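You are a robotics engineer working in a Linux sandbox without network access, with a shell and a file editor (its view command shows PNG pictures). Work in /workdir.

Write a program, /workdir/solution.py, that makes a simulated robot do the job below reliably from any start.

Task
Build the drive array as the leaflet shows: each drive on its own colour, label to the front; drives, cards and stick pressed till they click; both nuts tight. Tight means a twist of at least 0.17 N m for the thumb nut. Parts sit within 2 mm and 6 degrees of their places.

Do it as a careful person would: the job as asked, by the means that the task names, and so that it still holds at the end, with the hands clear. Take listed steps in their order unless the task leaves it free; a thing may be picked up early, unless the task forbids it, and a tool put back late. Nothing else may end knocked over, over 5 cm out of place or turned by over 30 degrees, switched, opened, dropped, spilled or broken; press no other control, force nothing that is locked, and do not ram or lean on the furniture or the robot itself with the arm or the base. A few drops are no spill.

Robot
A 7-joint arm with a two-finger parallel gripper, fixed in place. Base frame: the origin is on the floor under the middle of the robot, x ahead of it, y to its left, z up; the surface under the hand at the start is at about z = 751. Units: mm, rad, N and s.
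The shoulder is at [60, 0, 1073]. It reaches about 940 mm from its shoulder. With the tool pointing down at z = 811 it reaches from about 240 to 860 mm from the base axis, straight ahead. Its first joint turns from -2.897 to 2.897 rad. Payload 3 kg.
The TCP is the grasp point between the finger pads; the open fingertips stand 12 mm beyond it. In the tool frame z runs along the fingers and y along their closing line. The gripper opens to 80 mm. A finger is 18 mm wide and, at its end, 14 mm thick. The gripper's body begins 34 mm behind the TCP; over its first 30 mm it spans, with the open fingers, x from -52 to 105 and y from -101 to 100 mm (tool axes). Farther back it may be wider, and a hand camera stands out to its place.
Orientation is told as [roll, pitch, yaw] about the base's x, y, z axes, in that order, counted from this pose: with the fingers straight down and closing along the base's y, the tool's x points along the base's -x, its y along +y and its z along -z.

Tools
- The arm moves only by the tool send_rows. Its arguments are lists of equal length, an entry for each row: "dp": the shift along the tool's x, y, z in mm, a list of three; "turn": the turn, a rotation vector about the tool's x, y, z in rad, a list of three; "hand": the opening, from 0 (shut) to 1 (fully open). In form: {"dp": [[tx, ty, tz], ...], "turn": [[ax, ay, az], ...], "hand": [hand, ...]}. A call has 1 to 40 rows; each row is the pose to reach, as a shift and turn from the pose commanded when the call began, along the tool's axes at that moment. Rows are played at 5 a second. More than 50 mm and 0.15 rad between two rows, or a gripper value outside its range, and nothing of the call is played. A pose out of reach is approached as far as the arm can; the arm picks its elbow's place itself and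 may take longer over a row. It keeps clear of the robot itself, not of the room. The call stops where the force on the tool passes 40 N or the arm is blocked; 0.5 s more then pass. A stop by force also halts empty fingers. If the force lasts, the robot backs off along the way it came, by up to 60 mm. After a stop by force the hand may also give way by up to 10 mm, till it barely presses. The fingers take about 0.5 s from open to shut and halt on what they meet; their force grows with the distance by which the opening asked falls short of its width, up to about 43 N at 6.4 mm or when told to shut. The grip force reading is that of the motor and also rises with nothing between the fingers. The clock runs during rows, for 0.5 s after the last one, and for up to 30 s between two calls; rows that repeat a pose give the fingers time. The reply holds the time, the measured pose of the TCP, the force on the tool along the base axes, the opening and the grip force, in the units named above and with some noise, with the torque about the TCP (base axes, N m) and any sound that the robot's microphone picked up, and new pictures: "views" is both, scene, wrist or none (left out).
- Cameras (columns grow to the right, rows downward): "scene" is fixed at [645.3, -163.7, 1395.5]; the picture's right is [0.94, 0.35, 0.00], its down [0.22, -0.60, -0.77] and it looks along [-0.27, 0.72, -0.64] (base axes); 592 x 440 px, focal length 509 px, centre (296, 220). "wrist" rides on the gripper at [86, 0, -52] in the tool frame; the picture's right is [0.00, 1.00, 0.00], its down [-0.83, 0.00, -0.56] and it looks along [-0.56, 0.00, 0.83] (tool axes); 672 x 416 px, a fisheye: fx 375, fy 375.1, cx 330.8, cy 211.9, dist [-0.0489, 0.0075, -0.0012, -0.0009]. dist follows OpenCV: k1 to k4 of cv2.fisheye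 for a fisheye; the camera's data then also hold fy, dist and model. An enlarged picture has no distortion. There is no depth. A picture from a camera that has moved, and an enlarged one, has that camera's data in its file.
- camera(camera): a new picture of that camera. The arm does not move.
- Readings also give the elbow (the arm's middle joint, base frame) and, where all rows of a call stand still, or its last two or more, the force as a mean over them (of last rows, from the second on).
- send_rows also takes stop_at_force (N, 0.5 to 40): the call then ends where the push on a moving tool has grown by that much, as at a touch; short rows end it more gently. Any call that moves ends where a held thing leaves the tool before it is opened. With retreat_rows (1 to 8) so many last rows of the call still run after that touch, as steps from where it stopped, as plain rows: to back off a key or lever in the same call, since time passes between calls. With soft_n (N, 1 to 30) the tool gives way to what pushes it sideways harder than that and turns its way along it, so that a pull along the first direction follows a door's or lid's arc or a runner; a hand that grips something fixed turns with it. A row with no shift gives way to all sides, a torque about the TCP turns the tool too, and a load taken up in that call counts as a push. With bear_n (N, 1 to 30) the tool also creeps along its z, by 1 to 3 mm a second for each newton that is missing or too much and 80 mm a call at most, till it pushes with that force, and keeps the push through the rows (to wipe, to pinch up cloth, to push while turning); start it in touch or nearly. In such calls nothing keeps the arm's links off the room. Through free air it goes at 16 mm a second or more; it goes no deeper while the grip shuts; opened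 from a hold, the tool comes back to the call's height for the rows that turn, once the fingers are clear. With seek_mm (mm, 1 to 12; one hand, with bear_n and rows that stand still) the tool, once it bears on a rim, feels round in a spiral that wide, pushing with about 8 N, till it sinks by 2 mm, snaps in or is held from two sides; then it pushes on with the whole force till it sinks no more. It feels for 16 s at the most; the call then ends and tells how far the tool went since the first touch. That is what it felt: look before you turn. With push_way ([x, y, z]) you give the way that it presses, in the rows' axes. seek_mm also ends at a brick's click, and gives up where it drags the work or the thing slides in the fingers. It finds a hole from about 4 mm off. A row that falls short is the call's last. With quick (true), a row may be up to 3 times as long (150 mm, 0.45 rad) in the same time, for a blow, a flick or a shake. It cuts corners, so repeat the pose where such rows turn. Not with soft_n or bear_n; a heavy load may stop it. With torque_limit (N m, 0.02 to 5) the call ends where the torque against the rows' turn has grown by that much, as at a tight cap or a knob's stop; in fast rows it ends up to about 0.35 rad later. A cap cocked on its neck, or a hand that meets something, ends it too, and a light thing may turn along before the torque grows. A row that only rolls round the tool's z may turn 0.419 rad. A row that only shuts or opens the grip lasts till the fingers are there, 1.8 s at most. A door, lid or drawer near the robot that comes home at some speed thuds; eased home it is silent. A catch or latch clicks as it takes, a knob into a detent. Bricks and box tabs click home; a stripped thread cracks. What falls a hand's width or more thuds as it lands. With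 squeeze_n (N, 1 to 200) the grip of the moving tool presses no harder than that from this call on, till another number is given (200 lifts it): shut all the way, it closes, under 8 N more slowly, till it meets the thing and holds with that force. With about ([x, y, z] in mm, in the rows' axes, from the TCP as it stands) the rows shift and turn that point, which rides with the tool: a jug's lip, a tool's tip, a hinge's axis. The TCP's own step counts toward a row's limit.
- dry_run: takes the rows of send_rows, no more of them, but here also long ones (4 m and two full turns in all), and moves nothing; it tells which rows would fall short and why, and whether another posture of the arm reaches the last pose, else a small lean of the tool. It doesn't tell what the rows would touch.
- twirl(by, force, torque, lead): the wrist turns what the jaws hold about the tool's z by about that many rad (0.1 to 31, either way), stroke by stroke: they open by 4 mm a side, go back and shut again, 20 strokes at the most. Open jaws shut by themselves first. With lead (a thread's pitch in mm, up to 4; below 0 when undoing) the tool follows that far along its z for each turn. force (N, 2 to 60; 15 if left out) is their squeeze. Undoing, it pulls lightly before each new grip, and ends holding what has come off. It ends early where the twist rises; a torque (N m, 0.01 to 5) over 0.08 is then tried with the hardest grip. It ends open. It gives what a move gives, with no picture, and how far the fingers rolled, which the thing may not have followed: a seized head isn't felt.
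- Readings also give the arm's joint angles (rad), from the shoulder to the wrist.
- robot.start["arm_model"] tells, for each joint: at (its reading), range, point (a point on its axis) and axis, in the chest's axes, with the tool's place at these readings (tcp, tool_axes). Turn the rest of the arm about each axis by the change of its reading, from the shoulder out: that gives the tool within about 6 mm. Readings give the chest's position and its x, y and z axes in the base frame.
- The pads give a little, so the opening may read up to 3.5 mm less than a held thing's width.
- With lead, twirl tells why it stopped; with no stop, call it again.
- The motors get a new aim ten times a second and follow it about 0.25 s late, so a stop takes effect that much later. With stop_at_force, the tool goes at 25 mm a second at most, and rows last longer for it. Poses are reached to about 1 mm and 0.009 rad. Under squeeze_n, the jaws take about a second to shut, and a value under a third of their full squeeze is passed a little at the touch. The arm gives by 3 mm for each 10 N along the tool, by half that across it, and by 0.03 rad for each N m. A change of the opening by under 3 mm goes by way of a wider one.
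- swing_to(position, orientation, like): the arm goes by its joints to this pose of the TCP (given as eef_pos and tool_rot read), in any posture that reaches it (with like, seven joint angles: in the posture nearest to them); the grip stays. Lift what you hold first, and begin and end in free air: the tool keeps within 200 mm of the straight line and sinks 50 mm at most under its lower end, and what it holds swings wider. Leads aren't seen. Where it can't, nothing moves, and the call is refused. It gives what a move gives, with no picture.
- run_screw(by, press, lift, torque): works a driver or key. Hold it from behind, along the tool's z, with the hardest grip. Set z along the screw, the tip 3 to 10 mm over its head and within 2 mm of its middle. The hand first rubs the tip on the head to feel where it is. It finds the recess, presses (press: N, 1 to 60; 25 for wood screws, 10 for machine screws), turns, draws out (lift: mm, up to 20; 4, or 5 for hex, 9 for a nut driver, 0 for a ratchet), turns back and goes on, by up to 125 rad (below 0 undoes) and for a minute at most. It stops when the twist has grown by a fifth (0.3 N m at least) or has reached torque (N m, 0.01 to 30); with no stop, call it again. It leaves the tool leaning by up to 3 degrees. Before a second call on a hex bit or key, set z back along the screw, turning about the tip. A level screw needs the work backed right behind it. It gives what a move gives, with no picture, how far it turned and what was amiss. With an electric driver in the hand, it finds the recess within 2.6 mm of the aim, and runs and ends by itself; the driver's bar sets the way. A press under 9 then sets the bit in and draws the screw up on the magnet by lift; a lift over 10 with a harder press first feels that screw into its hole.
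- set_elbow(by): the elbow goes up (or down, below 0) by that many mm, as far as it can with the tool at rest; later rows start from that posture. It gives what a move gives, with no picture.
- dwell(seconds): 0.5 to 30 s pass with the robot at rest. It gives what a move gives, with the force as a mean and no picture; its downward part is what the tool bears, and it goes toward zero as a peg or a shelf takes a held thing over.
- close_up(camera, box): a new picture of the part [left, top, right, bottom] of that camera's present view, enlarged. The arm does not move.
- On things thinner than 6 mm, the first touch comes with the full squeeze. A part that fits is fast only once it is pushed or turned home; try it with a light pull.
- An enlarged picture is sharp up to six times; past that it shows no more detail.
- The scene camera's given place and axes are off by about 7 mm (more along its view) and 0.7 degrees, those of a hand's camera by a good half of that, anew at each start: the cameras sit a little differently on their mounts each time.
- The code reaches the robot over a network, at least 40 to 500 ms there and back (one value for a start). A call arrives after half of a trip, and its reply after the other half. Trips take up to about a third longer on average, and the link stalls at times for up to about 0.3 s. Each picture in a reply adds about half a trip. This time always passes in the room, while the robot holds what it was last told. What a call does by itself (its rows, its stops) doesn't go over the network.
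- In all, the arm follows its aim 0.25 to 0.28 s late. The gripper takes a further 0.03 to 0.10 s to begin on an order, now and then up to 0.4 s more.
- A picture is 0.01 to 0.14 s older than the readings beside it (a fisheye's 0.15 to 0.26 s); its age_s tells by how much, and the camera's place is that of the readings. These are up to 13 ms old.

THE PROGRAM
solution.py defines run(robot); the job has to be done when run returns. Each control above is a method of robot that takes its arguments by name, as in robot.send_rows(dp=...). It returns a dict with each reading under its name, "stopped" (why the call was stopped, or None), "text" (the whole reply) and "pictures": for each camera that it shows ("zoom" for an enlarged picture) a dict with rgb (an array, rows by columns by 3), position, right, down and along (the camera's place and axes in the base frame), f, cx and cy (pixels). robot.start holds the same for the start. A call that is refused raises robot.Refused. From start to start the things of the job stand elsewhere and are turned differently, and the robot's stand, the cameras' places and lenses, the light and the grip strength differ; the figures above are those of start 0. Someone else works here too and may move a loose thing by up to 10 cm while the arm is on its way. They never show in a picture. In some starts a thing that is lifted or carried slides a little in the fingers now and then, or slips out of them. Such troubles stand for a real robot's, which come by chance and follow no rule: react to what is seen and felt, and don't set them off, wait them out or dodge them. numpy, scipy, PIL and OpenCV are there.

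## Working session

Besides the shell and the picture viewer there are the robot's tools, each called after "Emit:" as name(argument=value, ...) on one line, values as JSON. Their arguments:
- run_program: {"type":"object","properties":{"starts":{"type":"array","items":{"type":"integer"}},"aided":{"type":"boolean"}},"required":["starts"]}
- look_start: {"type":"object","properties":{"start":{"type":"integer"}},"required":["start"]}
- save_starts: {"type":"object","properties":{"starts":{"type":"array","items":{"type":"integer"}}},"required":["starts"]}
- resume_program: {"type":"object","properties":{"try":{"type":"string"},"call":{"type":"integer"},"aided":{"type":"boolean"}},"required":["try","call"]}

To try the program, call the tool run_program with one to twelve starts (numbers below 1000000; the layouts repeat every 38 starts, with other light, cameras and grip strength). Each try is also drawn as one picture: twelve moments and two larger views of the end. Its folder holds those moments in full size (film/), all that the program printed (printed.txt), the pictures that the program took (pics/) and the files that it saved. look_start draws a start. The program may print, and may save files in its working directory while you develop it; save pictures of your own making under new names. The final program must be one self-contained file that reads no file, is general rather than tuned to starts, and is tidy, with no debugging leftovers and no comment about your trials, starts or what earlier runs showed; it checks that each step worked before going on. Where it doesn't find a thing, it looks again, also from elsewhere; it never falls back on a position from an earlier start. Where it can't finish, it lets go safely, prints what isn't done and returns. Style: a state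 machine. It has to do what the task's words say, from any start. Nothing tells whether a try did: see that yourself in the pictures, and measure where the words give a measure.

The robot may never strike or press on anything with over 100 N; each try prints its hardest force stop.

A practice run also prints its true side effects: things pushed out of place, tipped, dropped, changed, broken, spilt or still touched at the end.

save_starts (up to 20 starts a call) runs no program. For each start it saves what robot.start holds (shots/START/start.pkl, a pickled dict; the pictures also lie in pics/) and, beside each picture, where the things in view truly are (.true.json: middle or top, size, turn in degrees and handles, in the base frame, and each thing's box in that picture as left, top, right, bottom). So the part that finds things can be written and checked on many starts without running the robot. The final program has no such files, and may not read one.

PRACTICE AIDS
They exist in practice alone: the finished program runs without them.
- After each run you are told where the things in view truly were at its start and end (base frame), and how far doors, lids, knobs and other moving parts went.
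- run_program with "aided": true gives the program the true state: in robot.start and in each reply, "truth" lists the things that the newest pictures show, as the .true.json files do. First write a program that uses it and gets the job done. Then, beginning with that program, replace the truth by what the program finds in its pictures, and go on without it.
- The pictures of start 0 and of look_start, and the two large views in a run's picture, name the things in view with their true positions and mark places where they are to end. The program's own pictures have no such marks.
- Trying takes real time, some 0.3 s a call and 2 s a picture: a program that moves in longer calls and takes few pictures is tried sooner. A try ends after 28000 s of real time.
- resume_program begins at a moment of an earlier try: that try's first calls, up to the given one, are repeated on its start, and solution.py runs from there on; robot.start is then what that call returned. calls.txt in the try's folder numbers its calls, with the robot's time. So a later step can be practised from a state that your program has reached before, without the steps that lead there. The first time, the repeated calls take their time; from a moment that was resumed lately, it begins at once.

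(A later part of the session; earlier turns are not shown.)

View /workdir/tmp/a.jpg

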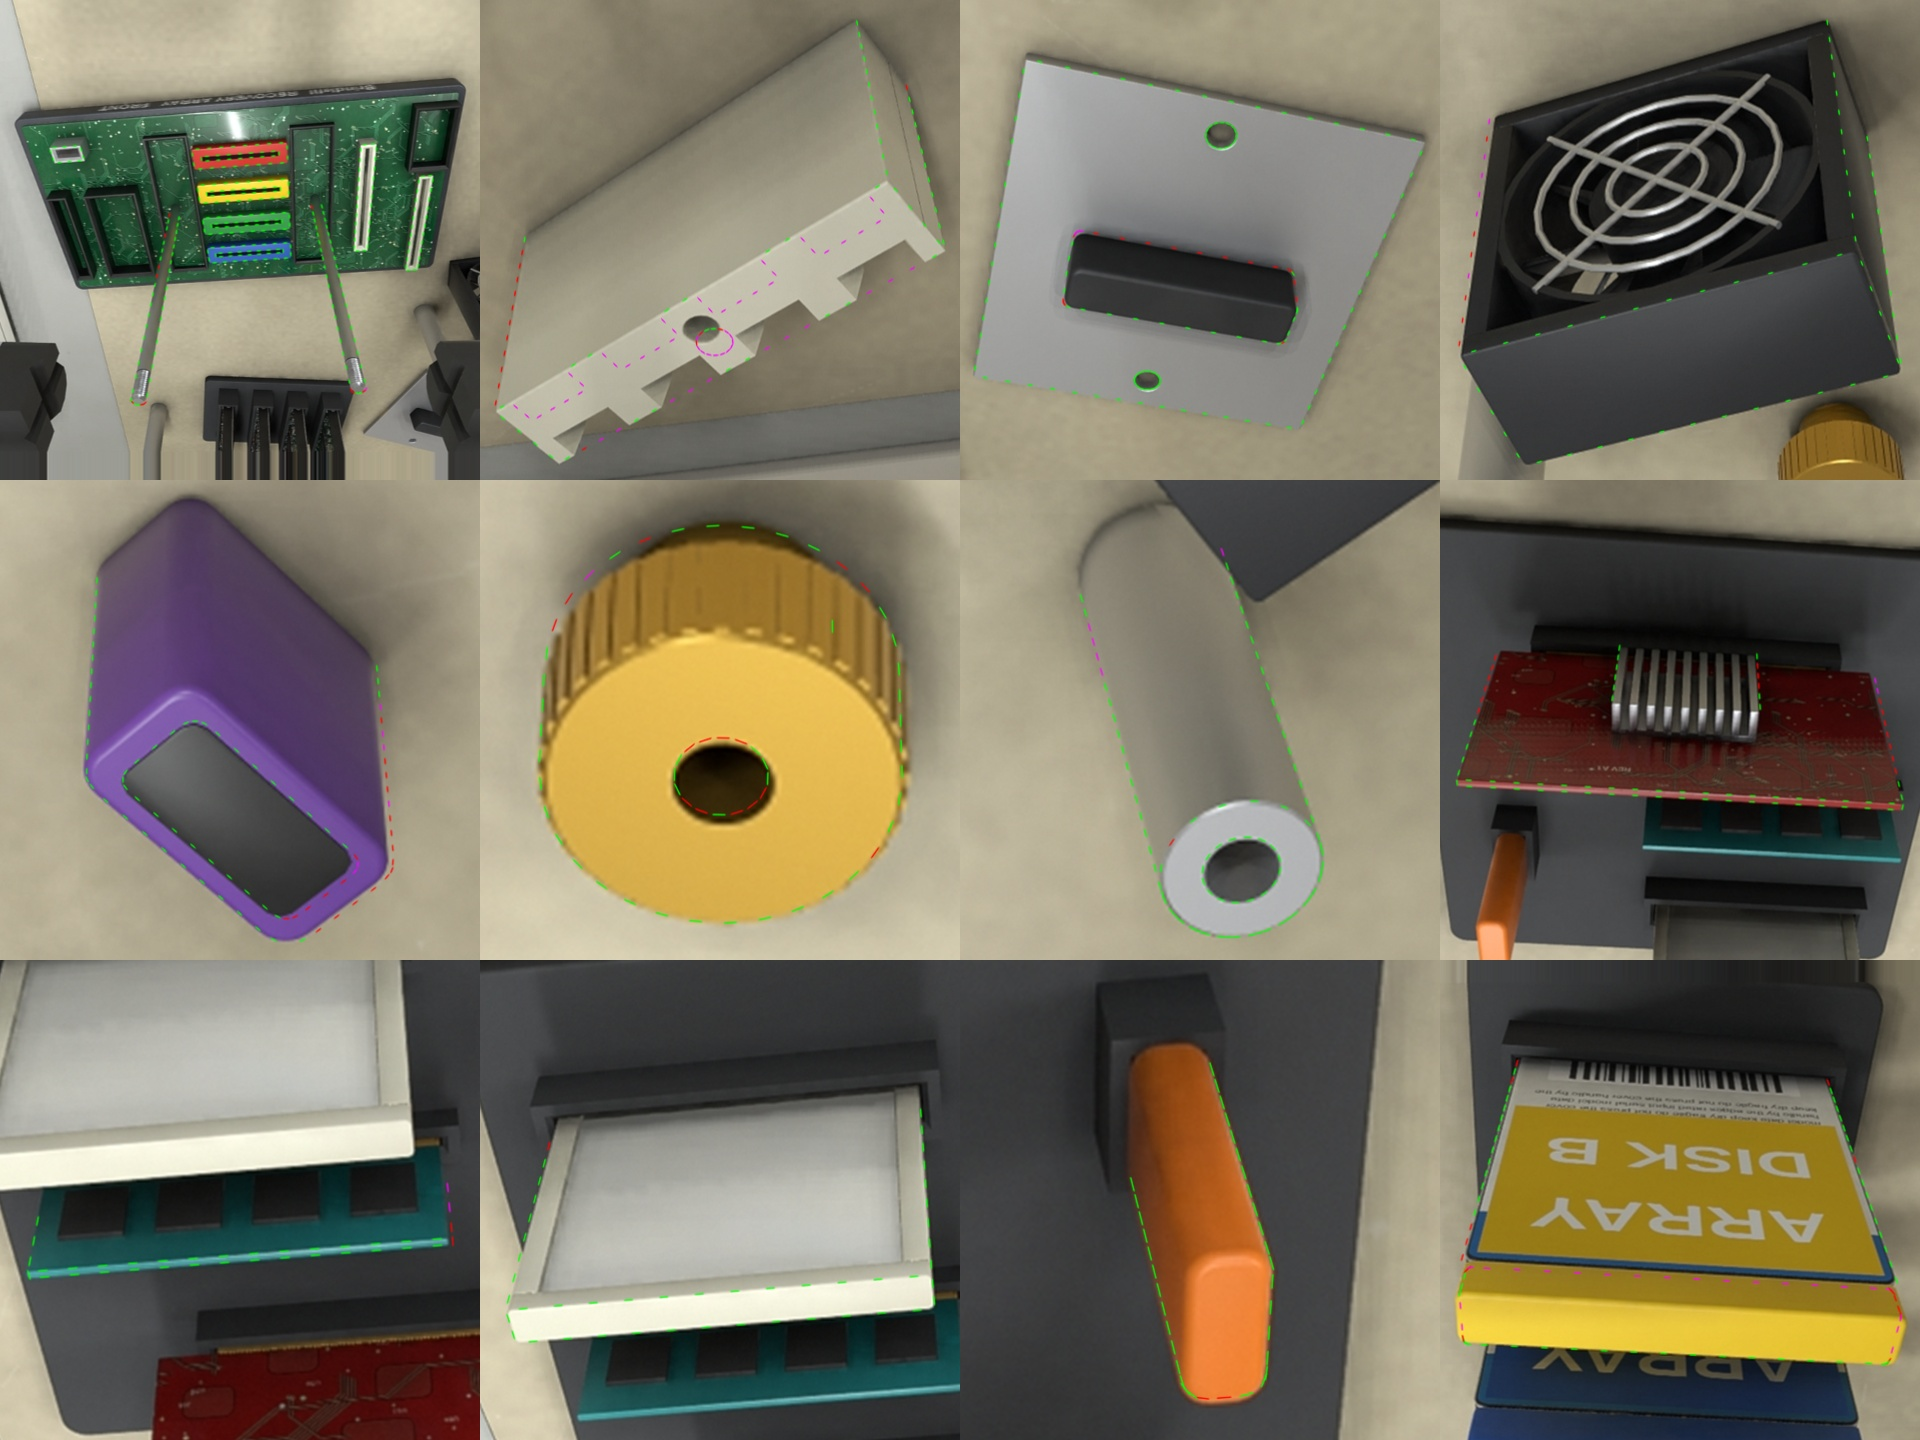

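```bash
cd /workdir && ls && cat src/10_head.py src/20_models.py
```

```text
ba.py
build.sh
core.py
dev.py
geo.py
lib0.py
mont.py
pics
plot.py
runs
shots
solution.py
src
start0
t1.py
t2.py
t3.py
t4.py
t5.py
tmp
"""Builds the drive array that the leaflet shows.

Every part is found by fitting the edges of its model to pictures of the hand camera, which is
first calibrated on the chassis.  A grip is chosen that is free at the part's stand and at its
seat, the part is measured again in the fingers, and it is set in by feel.  A state machine
(class Job) takes the parts in the leaflet's order and checks every step before the next.

Units are mm, rad and N.  Poses are 4x4 matrices in the base frame.  A part's own frame has its
origin in the middle of its foot, with z up.
"""
import itertools
from collections import namedtuple

import cv2
import numpy as np
from scipy.optimize import least_squares
from scipy.spatial.transform import Rotation

UP = np.array([0.0, 0.0, 1.0])
TOOL_DOWN = np.diag([-1.0, 1.0, -1.0])


# ----------------------------------------------------------------------------- geometry

def rot(vector):
    return cv2.Rodrigues(np.asarray(vector, float))[0]


def rotvec(R):
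    return Rotation.from_matrix(R).as_rotvec()


def frame(position=(0, 0, 0), R=np.eye(3)):
    T = np.eye(4)
    T[:3, :3], T[:3, 3] = R, position
    return T


def flat(x=0.0, y=0.0, z=0.0, yaw=0.0):
    return frame((x, y, z), rot(UP * yaw))


def inverse(T):
    return frame(-T[:3, :3].T @ T[:3, 3], T[:3, :3].T)


def apply(T, points):
    return np.asarray(points, float) @ T[:3, :3].T + T[:3, 3]


def shifted(T, by):
    return frame(T[:3, 3] + by, T[:3, :3])


def raised(T, by):
    return shifted(T, UP * by)


def yaw_of(T):
    return np.arctan2(T[1, 0], T[0, 0])


def lean_of(T):
    return np.arccos(min(1.0, abs(T[2, 2])))


def angle_between(A, B):
    return np.linalg.norm(rotvec(A[:3, :3].T @ B[:3, :3]))


def distance(A, B):
    return np.linalg.norm(A[:3, 3] - B[:3, 3])


def unit(v):
    return v / (np.linalg.norm(v, axis=-1, keepdims=True) + 1e-12)


def wrapped(angle, period=2 * np.pi):
    return (angle + period / 2) % period - period / 2


def spaced(low, high, step):
    return np.linspace(low, high, max(2, int(np.ceil((high - low) / step)) + 1))


# ----------------------------------------------------------------------------- models

class Solid:
    """An upright block; `corner` rounds its upright edges and `bevel` its level ones."""

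    def __init__(self, sx, sy, z0, z1, x=0.0, y=0.0, corner=0.0, bevel=0.0):
        self.middle = np.array([x, y, (z0 + z1) / 2])
        self.half = np.array([sx, sy, z1 - z0]) / 2
        self.corner, self.bevel = corner, bevel

    def vertices(self):
        rings = []
        for a in np.linspace(0, np.pi / 2, 4 if self.bevel else 1):
            inset, rise = self.bevel * (1 - np.cos(a)), self.half[2] - self.bevel * (1 - np.sin(a))
            sx, sy = 2 * (self.half[:2] - inset)
            rings += [rounded(sx, sy, z, corner=max(0.0, self.corner - inset)) for z in (-rise, rise)]
        return np.vstack(rings) + self.middle

    def gap(self, points):
        """Distance of points from the block, below zero inside it."""
        d = np.abs(points - self.middle) - self.half
        d2 = d[..., :2] + self.corner
        side = np.linalg.norm(np.maximum(d2, 0), axis=-1) + np.minimum(d2.max(-1), 0) - self.corner
        d = np.stack([side, d[..., 2]], -1)
        return np.linalg.norm(np.maximum(d, 0), axis=-1) + np.minimum(d.max(-1), 0)

    def hides(self, eye, points, margin):
        """Whether the block, grown by margin, lies between the eye and each point."""
        half = self.half + margin
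        half[:2] -= 0.3 * self.corner * (margin < 0)
        way = points - eye
        way = np.where(np.abs(way) < 1e-9, 1e-9, way)
        a, b = (self.middle - half - eye) / way, (self.middle + half - eye) / way
        enter, leave = np.minimum(a, b).max(-1), np.maximum(a, b).min(-1)
        return (enter < leave) & (enter < 1) & (leave > 0)


def disc(diameter, z0, z1, x=0.0, y=0.0, bevel=0.0):
    return Solid(diameter, diameter, z0, z1, x, y, diameter / 2, bevel)


def rounded(sx, sy, z, x=0.0, y=0.0, corner=0.0):
    """The corners of a level rectangle, rounded if asked."""
    points = []
    steps = np.linspace(0, np.pi / 2, 1 if corner == 0 else 4 if corner < 5 else 9)
    for k, (u, v) in enumerate(((1, 1), (-1, 1), (-1, -1), (1, -1))):
        for a in steps + k * np.pi / 2:
            points.append([x + u * (sx / 2 - corner) + corner * np.cos(a),
                           y + v * (sy / 2 - corner) + corner * np.sin(a), z])
    return np.array(points)


def circle(diameter, z, x=0.0, y=0.0):
    a = np.arange(16) * np.pi / 8
    r = diameter / 2 * 1.013
    return np.c_[x + r * np.cos(a), y + r * np.sin(a), np.full(16, z)]


def loop(points, normal=UP):
    """Edges (start, end, normals of the two faces beside it) round a flat figure."""
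    return [(a, b, normal, normal) for a, b in zip(points, np.roll(points, -1, 0))]


def block_edges(solid):
    edges, axes = [], np.eye(3)
    for k, u, v in itertools.product(range(3), (-1, 1), (-1, 1)):
        n1, n2 = u * axes[(k + 1) % 3], v * axes[(k + 2) % 3]
        mid = solid.middle + (n1 + n2) * solid.half
        edges.append((mid - axes[k] * solid.half, mid + axes[k] * solid.half, n1, n2))
    return edges


def cut(starts, ends, step):
    """Cuts segments into pieces: their middles, their spans and the segments they stem from."""
    length = np.linalg.norm(ends - starts, axis=1)
    count = np.where(length > 0.25, np.ceil(length / step), 0).astype(int)
    source = np.repeat(np.arange(len(starts)), count)
    place = np.arange(len(source)) - np.repeat(np.cumsum(count) - count, count) + 0.5
    span = (ends - starts)[source] / count[source, None]
    return starts[source] + span * place[:, None], span, source


class Model:
    """solids: what takes up room; edges: sharp lines; curved: solids seen by their outline."""

    def __init__(self, solids, edges=(), curved=(), step=5.0):
        self.solids, self.step = list(solids), step
        self.curved = [s.vertices() for s in curved]
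        self.corners = np.vstack([s.vertices() for s in solids])
        self.height = self.corners[:, 2].max()
        self.middle = UP * self.height / 2
        self.radius = np.linalg.norm(self.corners - self.middle, axis=1).max()
        edges = np.array(edges, float).reshape(-1, 4, 3)
        self.points, self.spans, source = cut(edges[:, 0], edges[:, 1], step)
        self.normals = edges[source, 2:]

    def seen_edges(self, eye):
        """Middles and spans of the edge pieces that an eye in the model's frame can see."""
        facing = np.einsum('nkj,nj->nk', self.normals, unit(eye - self.points)).max(1) > 0.03
        points, spans = [self.points[facing]], [self.spans[facing]]
        for vertices in self.curved:
            along = unit(vertices.mean(0) - eye)
            side = unit(np.cross(along, [0.3, 0.5, 0.1]))
            v = (vertices - eye) @ np.array([side, np.cross(along, side), along]).T
            hull = vertices[cv2.convexHull(np.float32(v[:, :2] / v[:, 2:] * 1e3), returnPoints=False)[:, 0]]
            p, s, _ = cut(hull, np.roll(hull, -1, 0), self.step)
            points.append(p)
            spans.append(s)
        points, spans = np.vstack(points), np.vstack(spans)
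        hidden = np.any([s.hides(eye, points, -0.25) for s in self.solids], axis=0)
        return points[~hidden], spans[~hidden]


BOARD, POST_X, POST_TOP = 14.0, 43.2, 148.0
BAYS = {'red': -36.0, 'yellow': -12.0, 'green': 12.0, 'blue': 36.0}


def chassis_model():
    sockets = [(8.1, 74.3, 19.1, -108, 24), (8.7, 77.1, 22.1, -72, 0), (17.1, 9.4, 25.4, 95, -48)]
    frames = [(22.4, 38.8, 22, -107.3, -37.6), (29.8, 64.8, 24, 79.5, 14.5), (10.8, 64.8, 24, 110.4, 14.5),
              (23.8, 99, 18, -40.8, 0), (23.8, 99, 18, 40.8, 0)]
    pads = [(53.9, 12.9, 20, 0, y) for y in BAYS.values()]
    solids = [Solid(250, 132, 0, BOARD - 0.5)] + [disc(6, BOARD, POST_TOP, x) for x in (-POST_X, POST_X)]
    solids += [Solid(sx, sy, BOARD, z, x, y) for sx, sy, z, x, y in sockets + frames + pads]
    edges = [e for figure in sockets + pads for e in loop(rounded(*figure))]
    edges += [e for y in BAYS.values() for e in loop(rounded(44, 2.9, 20.1, 0, y))]
    return Model(solids, edges, solids[1:3], step=7)


def comb_model():
    """The origin lies under the hole, and the teeth point along +x."""
    back, floor, tip = -7.7, 5.5, 12.3
    figure = [(back, -48), (tip, -48)]
    for y in BAYS.values():
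        figure += [(tip, y - 7.55), (floor, y - 7.55), (floor, y + 7.55), (tip, y + 7.55)]
    figure += [(tip, 48), (back, 48)]
    body = Solid(tip - back, 96, 0, 60, (tip + back) / 2)
    sides = [e for e in block_edges(body) if min(e[0][2], e[1][2]) < 59 and (e[0][2] != e[1][2] or e[0][0] < 0)]
    return Model([body], loop(np.array([(x, y, 60) for x, y in figure])) + loop(circle(7.2, 60)) + sides)


def card_model():
    """The heat sink is on the -x side."""
    board, tab, sink = Solid(1.6, 92, 8, 64), Solid(1.6, 70, 0, 8), Solid(8.2, 32, 19, 45, -4.9)
    fins = [(np.array([-9, y, 19]), np.array([-9, y, 45]), [-1, 0, 0], [0, np.sign(y), 0]) for y in (-16, 16)]
    return Model([board, tab, sink], block_edges(board) + fins)


def drive_model():
    """The label is on the -y side."""
    body, cap = Solid(69.8, 9.6, 0, 102), Solid(68, 10, 102, 110, corner=1, bevel=1)
    return Model([body, cap], [e for e in block_edges(body) if min(e[0][2], e[1][2]) < 100], [cap])


def plate_model():
    sheet, handle = Solid(106, 99.4, 0, 4), Solid(14, 60, 4, 20, corner=2, bevel=1)
    holes = [e for x in (-POST_X, POST_X) for e in loop(circle(7.5, 4, x))]
    return Model([sheet, handle], loop(rounded(106, 99.4, 4)) + holes, [handle], step=7)


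def block_model(*size):
    body = Solid(*size)
    return Model([body], block_edges(body))


def curved_model(solids, edges=(), others=()):
    return Model(list(solids) + list(others), edges, solids, step=3)


MODELS = {
    'chassis': chassis_model(),
    'battery': curved_model([Solid(18, 34, 0, 42, corner=3.5, bevel=1)], loop(rounded(12, 27, 42, corner=2))),
    'memory': block_model(1.4, 68, 0, 30),
    'card': card_model(),
    'filter': block_model(6, 60, 0, 60),
    'stick': curved_model([Solid(17, 8, 12, 48, corner=2.5, bevel=1.5)], others=[Solid(12, 4.5, 0, 12)]),
    'fan': block_model(25, 60, 0, 60),
    'comb': comb_model(),
    'sleeve': curved_model([disc(15, 0, 57)], loop(circle(15, 57)) + loop(circle(7.2, 57))),
    'drive': drive_model(),
    'plate': plate_model(),
    'nut': curved_model([disc(24, 8, 20), disc(15, 0, 8)], loop(circle(6.2, 20))),
}
```

```bash
cd /workdir && cat src/30_vision.py dev.py t5.py lib0.py mont.py build.sh
```

```text
# ----------------------------------------------------------------------------- pictures and fitting

CAMERA_PLACE = np.array([86.39, 0.0, -52.1])
CAMERA_AXES = np.array([[0, 1, 0], [-0.8269, 0, -0.5624], [-0.5624, 0, 0.8269]])


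class Picture:
    """A picture with its camera; tool and opening are those of the moment it was taken."""

    def __init__(self, data, tool=np.eye(4), opening=80.0, mount=np.zeros(6)):
        self.rgb = np.asarray(data['rgb'])
        self.size = np.array(self.rgb.shape[1::-1])
        self.f = np.array([data['f'], data.get('fy', data['f'])])
        self.centre = np.array([data['cx'], data['cy']]) - 0.5
        self.dist = data.get('dist') if data.get('model') == 'fisheye' else None
        self.given = np.array(data['position'], float), np.array([data[k] for k in ('right', 'down', 'along')], float)
        self.tool, self.opening = tool, opening
        self.tone = cv2.GaussianBlur(np.sqrt(np.float32(self.rgb) + 4), (0, 0), 0.8)
        self.correct(mount)

    def correct(self, mount):
        """mount: how the camera truly sits, as shift (mm) and turn (mrad) in the tool's axes."""
        R = self.tool[:3, :3]
        self.eye = self.given[0] + R @ mount[:3]
        self.axes = self.given[1] @ rot(R @ mount[3:] / 1000).T

    def project(self, points):
        return self.pixels((points - self.eye) @ self.axes.T)

    def pixels(self, v):
        if self.dist is None:
            return v[..., :2] / np.maximum(v[..., 2:], 1e-3) * self.f + self.centre
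        r = np.linalg.norm(v[..., :2], axis=-1, keepdims=True) + 1e-9
        a = np.minimum(np.arctan2(r, v[..., 2:]), 1.4)
        return v[..., :2] / r * a * np.polyval([*self.dist[::-1], 1], a * a) * self.f + self.centre

    def inside(self, pixels, border=2):
        return ((pixels > border) & (pixels < self.size - 1 - border)).all(-1)

    def unhidden(self, points, others=()):
        """Which points are hidden neither by the fingers nor by the (model, pose) pairs."""
        clear = np.ones(points.shape[:-1], bool)
        for solids, pose in [(finger_solids(self.opening), self.tool)] + [(m.solids, T) for m, T in others]:
            back = inverse(pose)
            eye, local = apply(back, self.eye), apply(back, points)
            for solid in solids:
                clear &= ~solid.hides(eye, local, 0.6)
        return clear


def finger_solids(opening):
    solids = [Solid(44, 204, -100, -34)]
    for side in (-1, 1):
        solids += [Solid(18, 14.5, -6, 12, 0, side * (opening / 2 + 7.25)),
                   Solid(19.5, 14, -14, -6, 0, side * (opening / 2 + 13)),
                   Solid(21, 17, -34, -14, 0, side * (opening / 2 + 18))]
    return solids


def sample(image, pixels):
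    grid = np.float32(pixels).reshape(len(pixels), -1, 2)
    values = cv2.remap(image, grid[..., 0], grid[..., 1], cv2.INTER_LINEAR, borderMode=cv2.BORDER_REPLICATE)
    return values.reshape(pixels.shape[:-1] + image.shape[2:])


class Edges:
    """A model's edge pieces in one picture, with the strength of the colour step across each."""
    STEP = 0.5

    def __init__(self, picture, model, pose, reach, others=(), floor=-1.0):
        points, spans = model.seen_edges(apply(inverse(pose), picture.eye))
        world = apply(pose, points)
        pixel = picture.project(world)
        along = picture.project(apply(pose, points + spans / 2)) - picture.project(apply(pose, points - spans / 2))
        length = np.linalg.norm(along, axis=1)
        keep = picture.inside(pixel, 5) & picture.unhidden(world, others) & (points[:, 2] > floor) & (length > 1)
        self.picture, self.points, self.pixel = picture, points[keep], pixel[keep]
        self.normal = unit(along[keep])[:, ::-1] * [1, -1]
        self.scale = picture.f[0] / np.linalg.norm(world[keep] - picture.eye, axis=1)
        self.weight = np.minimum(length[keep] / self.scale / model.step, 1.0)
        if not keep.any():
            self.offsets, self.strength = np.zeros(3), np.zeros((0, 3))
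            return
        n = int(np.clip(reach * self.scale.mean(), 3, 90) / self.STEP)
        self.offsets = np.arange(-n, n + 1) * self.STEP
        across = np.arange(-n - 2, n + 3) * self.STEP
        grid = (self.pixel[:, None, None] + self.normal[:, None, None] * across[None, :, None, None]
                + along[keep][:, None, None] * np.linspace(-0.4, 0.4, 7)[None, None, :, None])
        profile = sample(picture.tone, grid).mean(2)
        self.strength = np.linalg.norm(profile[:, 4:] - profile[:, :-4], axis=-1)

    def shift(self, pose):
        """How far, in pixels, each piece lies from where it was sampled."""
        return ((self.picture.project(apply(pose, self.points)) - self.pixel) * self.normal).sum(1)

    def merit(self, blur):
        """Strength from 0 to 1, only where it peaks, spread over blur pixels."""
        s = np.float32(self.strength)
        crisp = np.maximum(s - cv2.blur(s, (25, 1), borderType=cv2.BORDER_REPLICATE) * 0.8, 0)
        width = 2 * int(blur / self.STEP / 2) + 1
        spread = cv2.dilate(crisp / (crisp + 0.35), np.ones((1, width), np.uint8))
        return cv2.GaussianBlur(spread, (0, 0), sigmaX=0.5 + width / 4, sigmaY=0.01)

    def match(self, window):
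        """Picks the likeliest step within about window mm of each piece."""
        s = self.strength
        peak = np.zeros(s.shape, bool)
        peak[:, 1:-1] = (s[:, 1:-1] > s[:, :-2]) & (s[:, 1:-1] >= s[:, 2:])
        near = np.exp(-0.5 * (self.offsets / np.maximum(window * self.scale, 1.2)[:, None]) ** 2)
        value = peak * s / (s + 0.5) * near
        row, k = np.arange(len(s)), np.clip(value.argmax(1), 1, s.shape[1] - 2)
        a, b, c = s[row, k - 1], s[row, k], s[row, k + 1]
        self.found = self.offsets[k] + self.STEP * np.clip(0.5 * (a - c) / np.minimum(a - 2 * b + c, -1e-6), -1, 1)
        self.trust = (value[row, k] > 0.02) * np.clip((b - 0.08) / 0.5, 0, 1)

    def misfit(self, pose):
        return (self.shift(pose) - self.found) / self.scale


Fit = namedtuple('Fit', 'pose quality edges spread')


def twisted(pose, basis, x, pivot):
    """The pose moved by x along basis (rows: shift and turn about the pivot, in the model's axes)."""
    twist = x @ basis
    R = rot(twist[3:])
    return pose @ frame(twist[:3] + pivot - R @ pivot, R)


def slopes(edges, pose, basis, pivot):
    return np.stack([edges.shift(twisted(pose, basis, x, pivot)) - edges.shift(pose)
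                     for x in np.eye(len(basis)) * 0.01], 1) * 100


def search(sets, pose, basis, pivot, limits):
    """The best of a grid of moves along the first rows of basis."""
    step = max(0.35, np.prod(2 * np.array(limits)) ** (1 / len(limits)) / 9000 ** (1 / len(limits)))
    grid = np.array(list(itertools.product(*[spaced(-v, v, step) for v in limits])))
    basis = basis[:len(limits)]
    score = -0.03 * ((grid / limits) ** 2).sum(1) * sum(e.weight.sum() for e in sets) / 3
    for e in sets:
        merit = e.merit(step * e.scale.mean())
        k = np.rint((grid @ slopes(e, pose, basis, pivot).T - e.offsets[0]) / e.STEP).astype(int)
        score += merit[np.arange(len(merit)), np.clip(k, 0, merit.shape[1] - 1)] @ e.weight
    return twisted(pose, basis, grid[score.argmax()], pivot), step


def fit(pictures, model, pose, basis, limits, doubt, pivot=None, others=(), floor=-1.0):
    """Fits a model to pictures, starting from pose.

    basis: the ways it may move, each scaled to move its edges by about 1 mm.  The first
    len(limits) ways are searched that far; doubt tells how far each way is expected to be off.
    """
    pivot = model.middle if pivot is None else pivot

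    def gather(at, reach):
        sets = [Edges(p, model, at, reach, others, floor) for p in pictures]
        return [e for e in sets if len(e.points)]

    window = 0.5
    while len(limits):
        sets = gather(pose, 1.2 * np.linalg.norm(limits) + 1)
        if not sets:
            break
        pose, step = search(sets, pose, basis, pivot, limits)
        limits = [min(v, 2.5 * step) for v in limits] if step > 0.6 else ()
    start, x = pose, np.zeros(len(basis))
    for window in (0.7, 0.5, 0.35, 0.3):
        sets = gather(pose, 3 * window)
        if not sets:
            return Fit(pose, 0.0, [], np.full(len(basis), 99.0))
        for e in sets:
            e.match(window)
        J = np.vstack([slopes(e, pose, basis, pivot) / e.scale[:, None] for e in sets])
        r = np.concatenate([e.misfit(pose) for e in sets])
        tolerance = np.concatenate([np.maximum(0.6 * window, 0.6 / e.scale) for e in sets])
        w = np.concatenate([e.weight * e.trust for e in sets])
        prior, dx = np.diag(1 / np.square(doubt)), np.zeros(len(basis))
        for _ in range(4):
            agree = 1 / (1 + ((r + J @ dx) / tolerance) ** 2) ** 2
            H = J.T * (w * agree / 0.3 ** 2) @ J + prior
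            dx = -np.linalg.solve(H, J.T @ (w * agree / 0.3 ** 2 * r) + prior @ x)
        x += dx
        pose = twisted(start, basis, x, pivot)
    good = np.abs(r + J @ dx) < 2 * tolerance
    quality = w[good].sum() / max(sum(e.weight.sum() for e in sets), 4.0)
    return Fit(pose, quality, sets, np.sqrt(np.diag(np.linalg.inv(H))))


def free_basis(model):
    """Shift along x and y, turn about z; then shift along z, turn about x and about y."""
    return np.diag([1, 1, 1] + [1 / model.radius] * 3)[[0, 1, 5, 2, 3, 4]]

import pickle,numpy as np,cv2,json,glob
from core import *
from mont import mont
np.set_printoptions(precision=2,suppress=True,linewidth=200)
def draw(pic,f,model=None,zoom=1.0):
    im=cv2.resize(pic.rgb[...,::-1],None,fx=zoom,fy=zoom,interpolation=cv2.INTER_CUBIC)
    for e in f.edges:
        if e.picture is not pic: continue
        u=(pic.project(apply(f.pose,e.points))+.5)*zoom-.5; r=e.misfit(f.pose)
        for p,n,t,m in zip(u,e.normal,e.trust,r):
            c=(0,255,0) if t>.3 and abs(m)<.36 else (0,0,255) if t>.3 else (255,0,255)
            d=n[::-1]*[1,-1]*2.5*zoom
            cv2.line(im,tuple(np.int32((p-d)*16)),tuple(np.int32((p+d)*16)),c,1,cv2.LINE_AA,4)
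    return im
def load006():
    x=np.load('tmp/cal006.npy'); L=pickle.load(open('runs/006_start5/log.pkl','rb'))
    return [Picture(l['pic'],frame(l['p']+[.19,-.74,.33],l['R']),l['opening'],x[:6]) for l in L]
from dev import *
import time
P=load006(); d=np.radians; Z=752.2
St=flat(572,-171,Z+6,d(-94))
cases=[('chassis',flat(542,-6,Z,d(4)),[0,3,6,9]),('comb',flat(507,390,Z,d(-62))@flat(-2.3),[38,39,41]),('plate',flat(360,245,Z,d(67)),[42,43,44,45]),('fan',flat(363,61,Z,d(-81)),[46,47,48,49]),
('battery',flat(304,-24,Z,d(-148)),[50,51,52,53]),('nut',flat(426,-165,Z),[54,55,56,57]),('sleeve',flat(403,106,Z),[58,59,60,61]),('card',St@flat(4),[30,31,32,33]),('memory',St@flat(47,25),[30,31,32,33]),('filter',St@flat(91,25),[30,31,32,33]),('stick',St@flat(69,-46),[30,31,32,33]),('drive',flat(469,240,Z+6,d(-94)),[34,35,36,37])]
ims=[]
for k,T,idx in cases:
    m=MODELS[k]; t=time.time()
    f=fit([P[i] for i in idx],m,T,free_basis(m),[5,5,3],[2,2,2,1,1,1],floor=1 if T[2,3]<755 else 14)
    print(k,f.pose[:3,3],np.degrees(rotvec(f.pose[:3,:3])),round(f.quality,2),f.spread,round(time.time()-t,2))
    for i in idx:
        g=fit([P[i]],m,T,free_basis(m)[:3],[5,5,3],[2,2,2],floor=1 if T[2,3]<755 else 14)
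        print('    ',i,apply(inverse(f.pose),apply(g.pose,UP*m.height))-UP*m.height,round(np.degrees(yaw_of(inverse(f.pose)@g.pose)),2),round(g.quality,2))
    i=idx[{'card':2,'memory':1,'filter':1,'stick':1,'drive':3}.get(k,1)]
    u=P[i].project(apply(f.pose,m.corners)); c=(u.min(0)+u.max(0))/2; h=np.ptp(u,axis=0).max()/2+15; z=480/(2*h)
    im=draw(P[i],f,zoom=z); ims.append(cv2.getRectSubPix(im,(480,480),tuple(c*z)))
    pickle.dump(f.pose,open(f'tmp/pose_{k}.pkl','wb'))
mont(ims,4,'tmp/a.jpg')
import numpy as np, pickle, time
from scipy.spatial.transform import Rotation as Rot
np.set_printoptions(precision=2, suppress=True, linewidth=200)
R0=np.diag([-1.,1.,-1.])
def rot_of(rpy): return Rot.from_euler('xyz',rpy).as_matrix()@R0
def rpy_of(R): return Rot.from_matrix(R@R0).as_euler('xyz')
def down(yaw,pitch=0,roll=0): return rot_of([roll,pitch,yaw])
class Arm:
    def __init__(s,robot):
        s.r=robot; s.take(robot.start); s.cp=s.p.copy(); s.cR=s.R.copy(); s.hand=s.last['opening']/80; s.log=[]
    def take(s,r):
        s.last=r; s.p=np.array(r['eef_pos'],float); s.R=rot_of(r['tool_rot']); s.q=np.array(r['joint angles'])
    def rows(s,poses,hand=None,**kw):
        if hand is not None: s.hand=hand
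        dp=[(s.cR.T@(p-s.cp)).tolist() for p,R in poses]
        tn=[Rot.from_matrix(s.cR.T@R).as_rotvec().tolist() for p,R in poses]
        r=s.r.send_rows(dp=dp,turn=tn,hand=[s.hand]*len(dp),**kw)
        s.take(r)
        if r['stopped']:
            print('STOP',r['stopped']); s.cp,s.cR=s.p.copy(),s.R.copy()
        else: s.cp,s.cR=np.array(poses[-1][0],float),poses[-1][1]
        return r
    def move(s,p,R=None,hand=None,step=45,**kw):
        p=np.array(p,float); R=s.cR if R is None else R
        rv=Rot.from_matrix(s.cR.T@R).as_rotvec()
        n=int(max(1,np.ceil(np.linalg.norm(p-s.cp)/step),np.ceil(np.linalg.norm(rv)/0.14)))
        poses=[(s.cp+(p-s.cp)*k/n,s.cR@Rot.from_rotvec(rv*k/n).as_matrix()) for k in range(1,n+1)]
        for i in range(0,n,40):
            r=s.rows(poses[i:i+40],hand,**kw)
        return r
    def err(s): return s.p-s.cp, Rot.from_matrix(s.R@s.cR.T).as_rotvec()*1000
    def shot(s,tag,box=None,camera='wrist'):
        r=s.r.camera(camera=camera) if box is None else s.r.close_up(camera=camera,box=[int(b) for b in box])
        pic=list(r['pictures'].values())[0]
        s.log.append(dict(tag=tag,pic=pic,p=s.p.copy(),R=s.R.copy(),truth=r.get('truth'),opening=s.last['opening']))
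        return pic
    def save(s,name='log.pkl'): pickle.dump(s.log,open(name,'wb'))
CAMP=np.array([86,0,-52.]); CAMZ=np.array([-0.56,0,0.83]); CAMZ/=np.linalg.norm(CAMZ)
def look_pose(target,dist,R):
    return np.array(target,float)-R@(CAMP+CAMZ*dist)
def fish_px(a,P):
    c=a.p+a.R@CAMP
    ax=np.array([[0,1,0],[-CAMZ[2],0,CAMZ[0]],CAMZ])
    v=ax@(a.R.T@(np.array(P,float)-c))
    th=np.arctan2(np.hypot(v[0],v[1]),v[2]); k=[-0.0489,0.0075,-0.0012,-0.0009]
    td=th*(1+k[0]*th**2+k[1]*th**4+k[2]*th**6+k[3]*th**8)
    return np.array([330.8,211.9])+375*td*v[:2]/max(1e-9,np.hypot(v[0],v[1])), np.linalg.norm(v)
def zoom_at(a,tag,P,rad):
    u,d=fish_px(a,P); h=max(40,375*np.arctan(rad/d))
    return a.shot(tag,[max(0,u[0]-h),max(0,u[1]-h),min(672,u[0]+h),min(416,u[1]+h)])
def scene_zoom(a,tag,P,rad):
    c=a.r.start['pictures']['scene']; v=np.array([c['right'],c['down'],c['along']])@(np.array(P)-c['position'])
    u=v[:2]/v[2]*c['f']+[c['cx'],c['cy']]; h=rad/v[2]*c['f']
    return a.shot(tag,[max(0,u[0]-h),max(0,u[1]-h*.75),min(592,u[0]+h),min(440,u[1]+h*.75)],'scene')
import cv2,glob,sys,numpy as np
def mont(ims,cols,out,labels=None):
    h=max(i.shape[0] for i in ims); w=max(i.shape[1] for i in ims)
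    rows=(len(ims)+cols-1)//cols
    M=np.zeros((rows*h,cols*w,3),np.uint8)
    for k,i in enumerate(ims):
        y,x=(k//cols)*h,(k%cols)*w
        M[y:y+i.shape[0],x:x+i.shape[1]]=i
        if labels: cv2.putText(M,str(labels[k]),(x+5,y+18),0,0.6,(0,255,255),2)
    cv2.imwrite(out,M)
if __name__=='__main__':
    run=glob.glob(f'runs/{sys.argv[1]}_*')[0]; cols=int(sys.argv[2])
    idx=[]
    for a in sys.argv[3:]:
        if '-' in a: l,h=a.split('-'); idx+=list(range(int(l),int(h)+1))
        else: idx.append(int(a))
    fs=[f for i in idx for f in sorted(glob.glob(f'{run}/pics/{i:03d}_*.png'))]
    mont([cv2.imread(f) for f in fs],cols,'tmp/a.jpg',[f.split('/')[-1][:-4] for f in fs])
#!/bin/bash
# build.sh [dev tail]
cd /workdir; cat src/*.py > core.py; cat core.py $1 > solution.py
```

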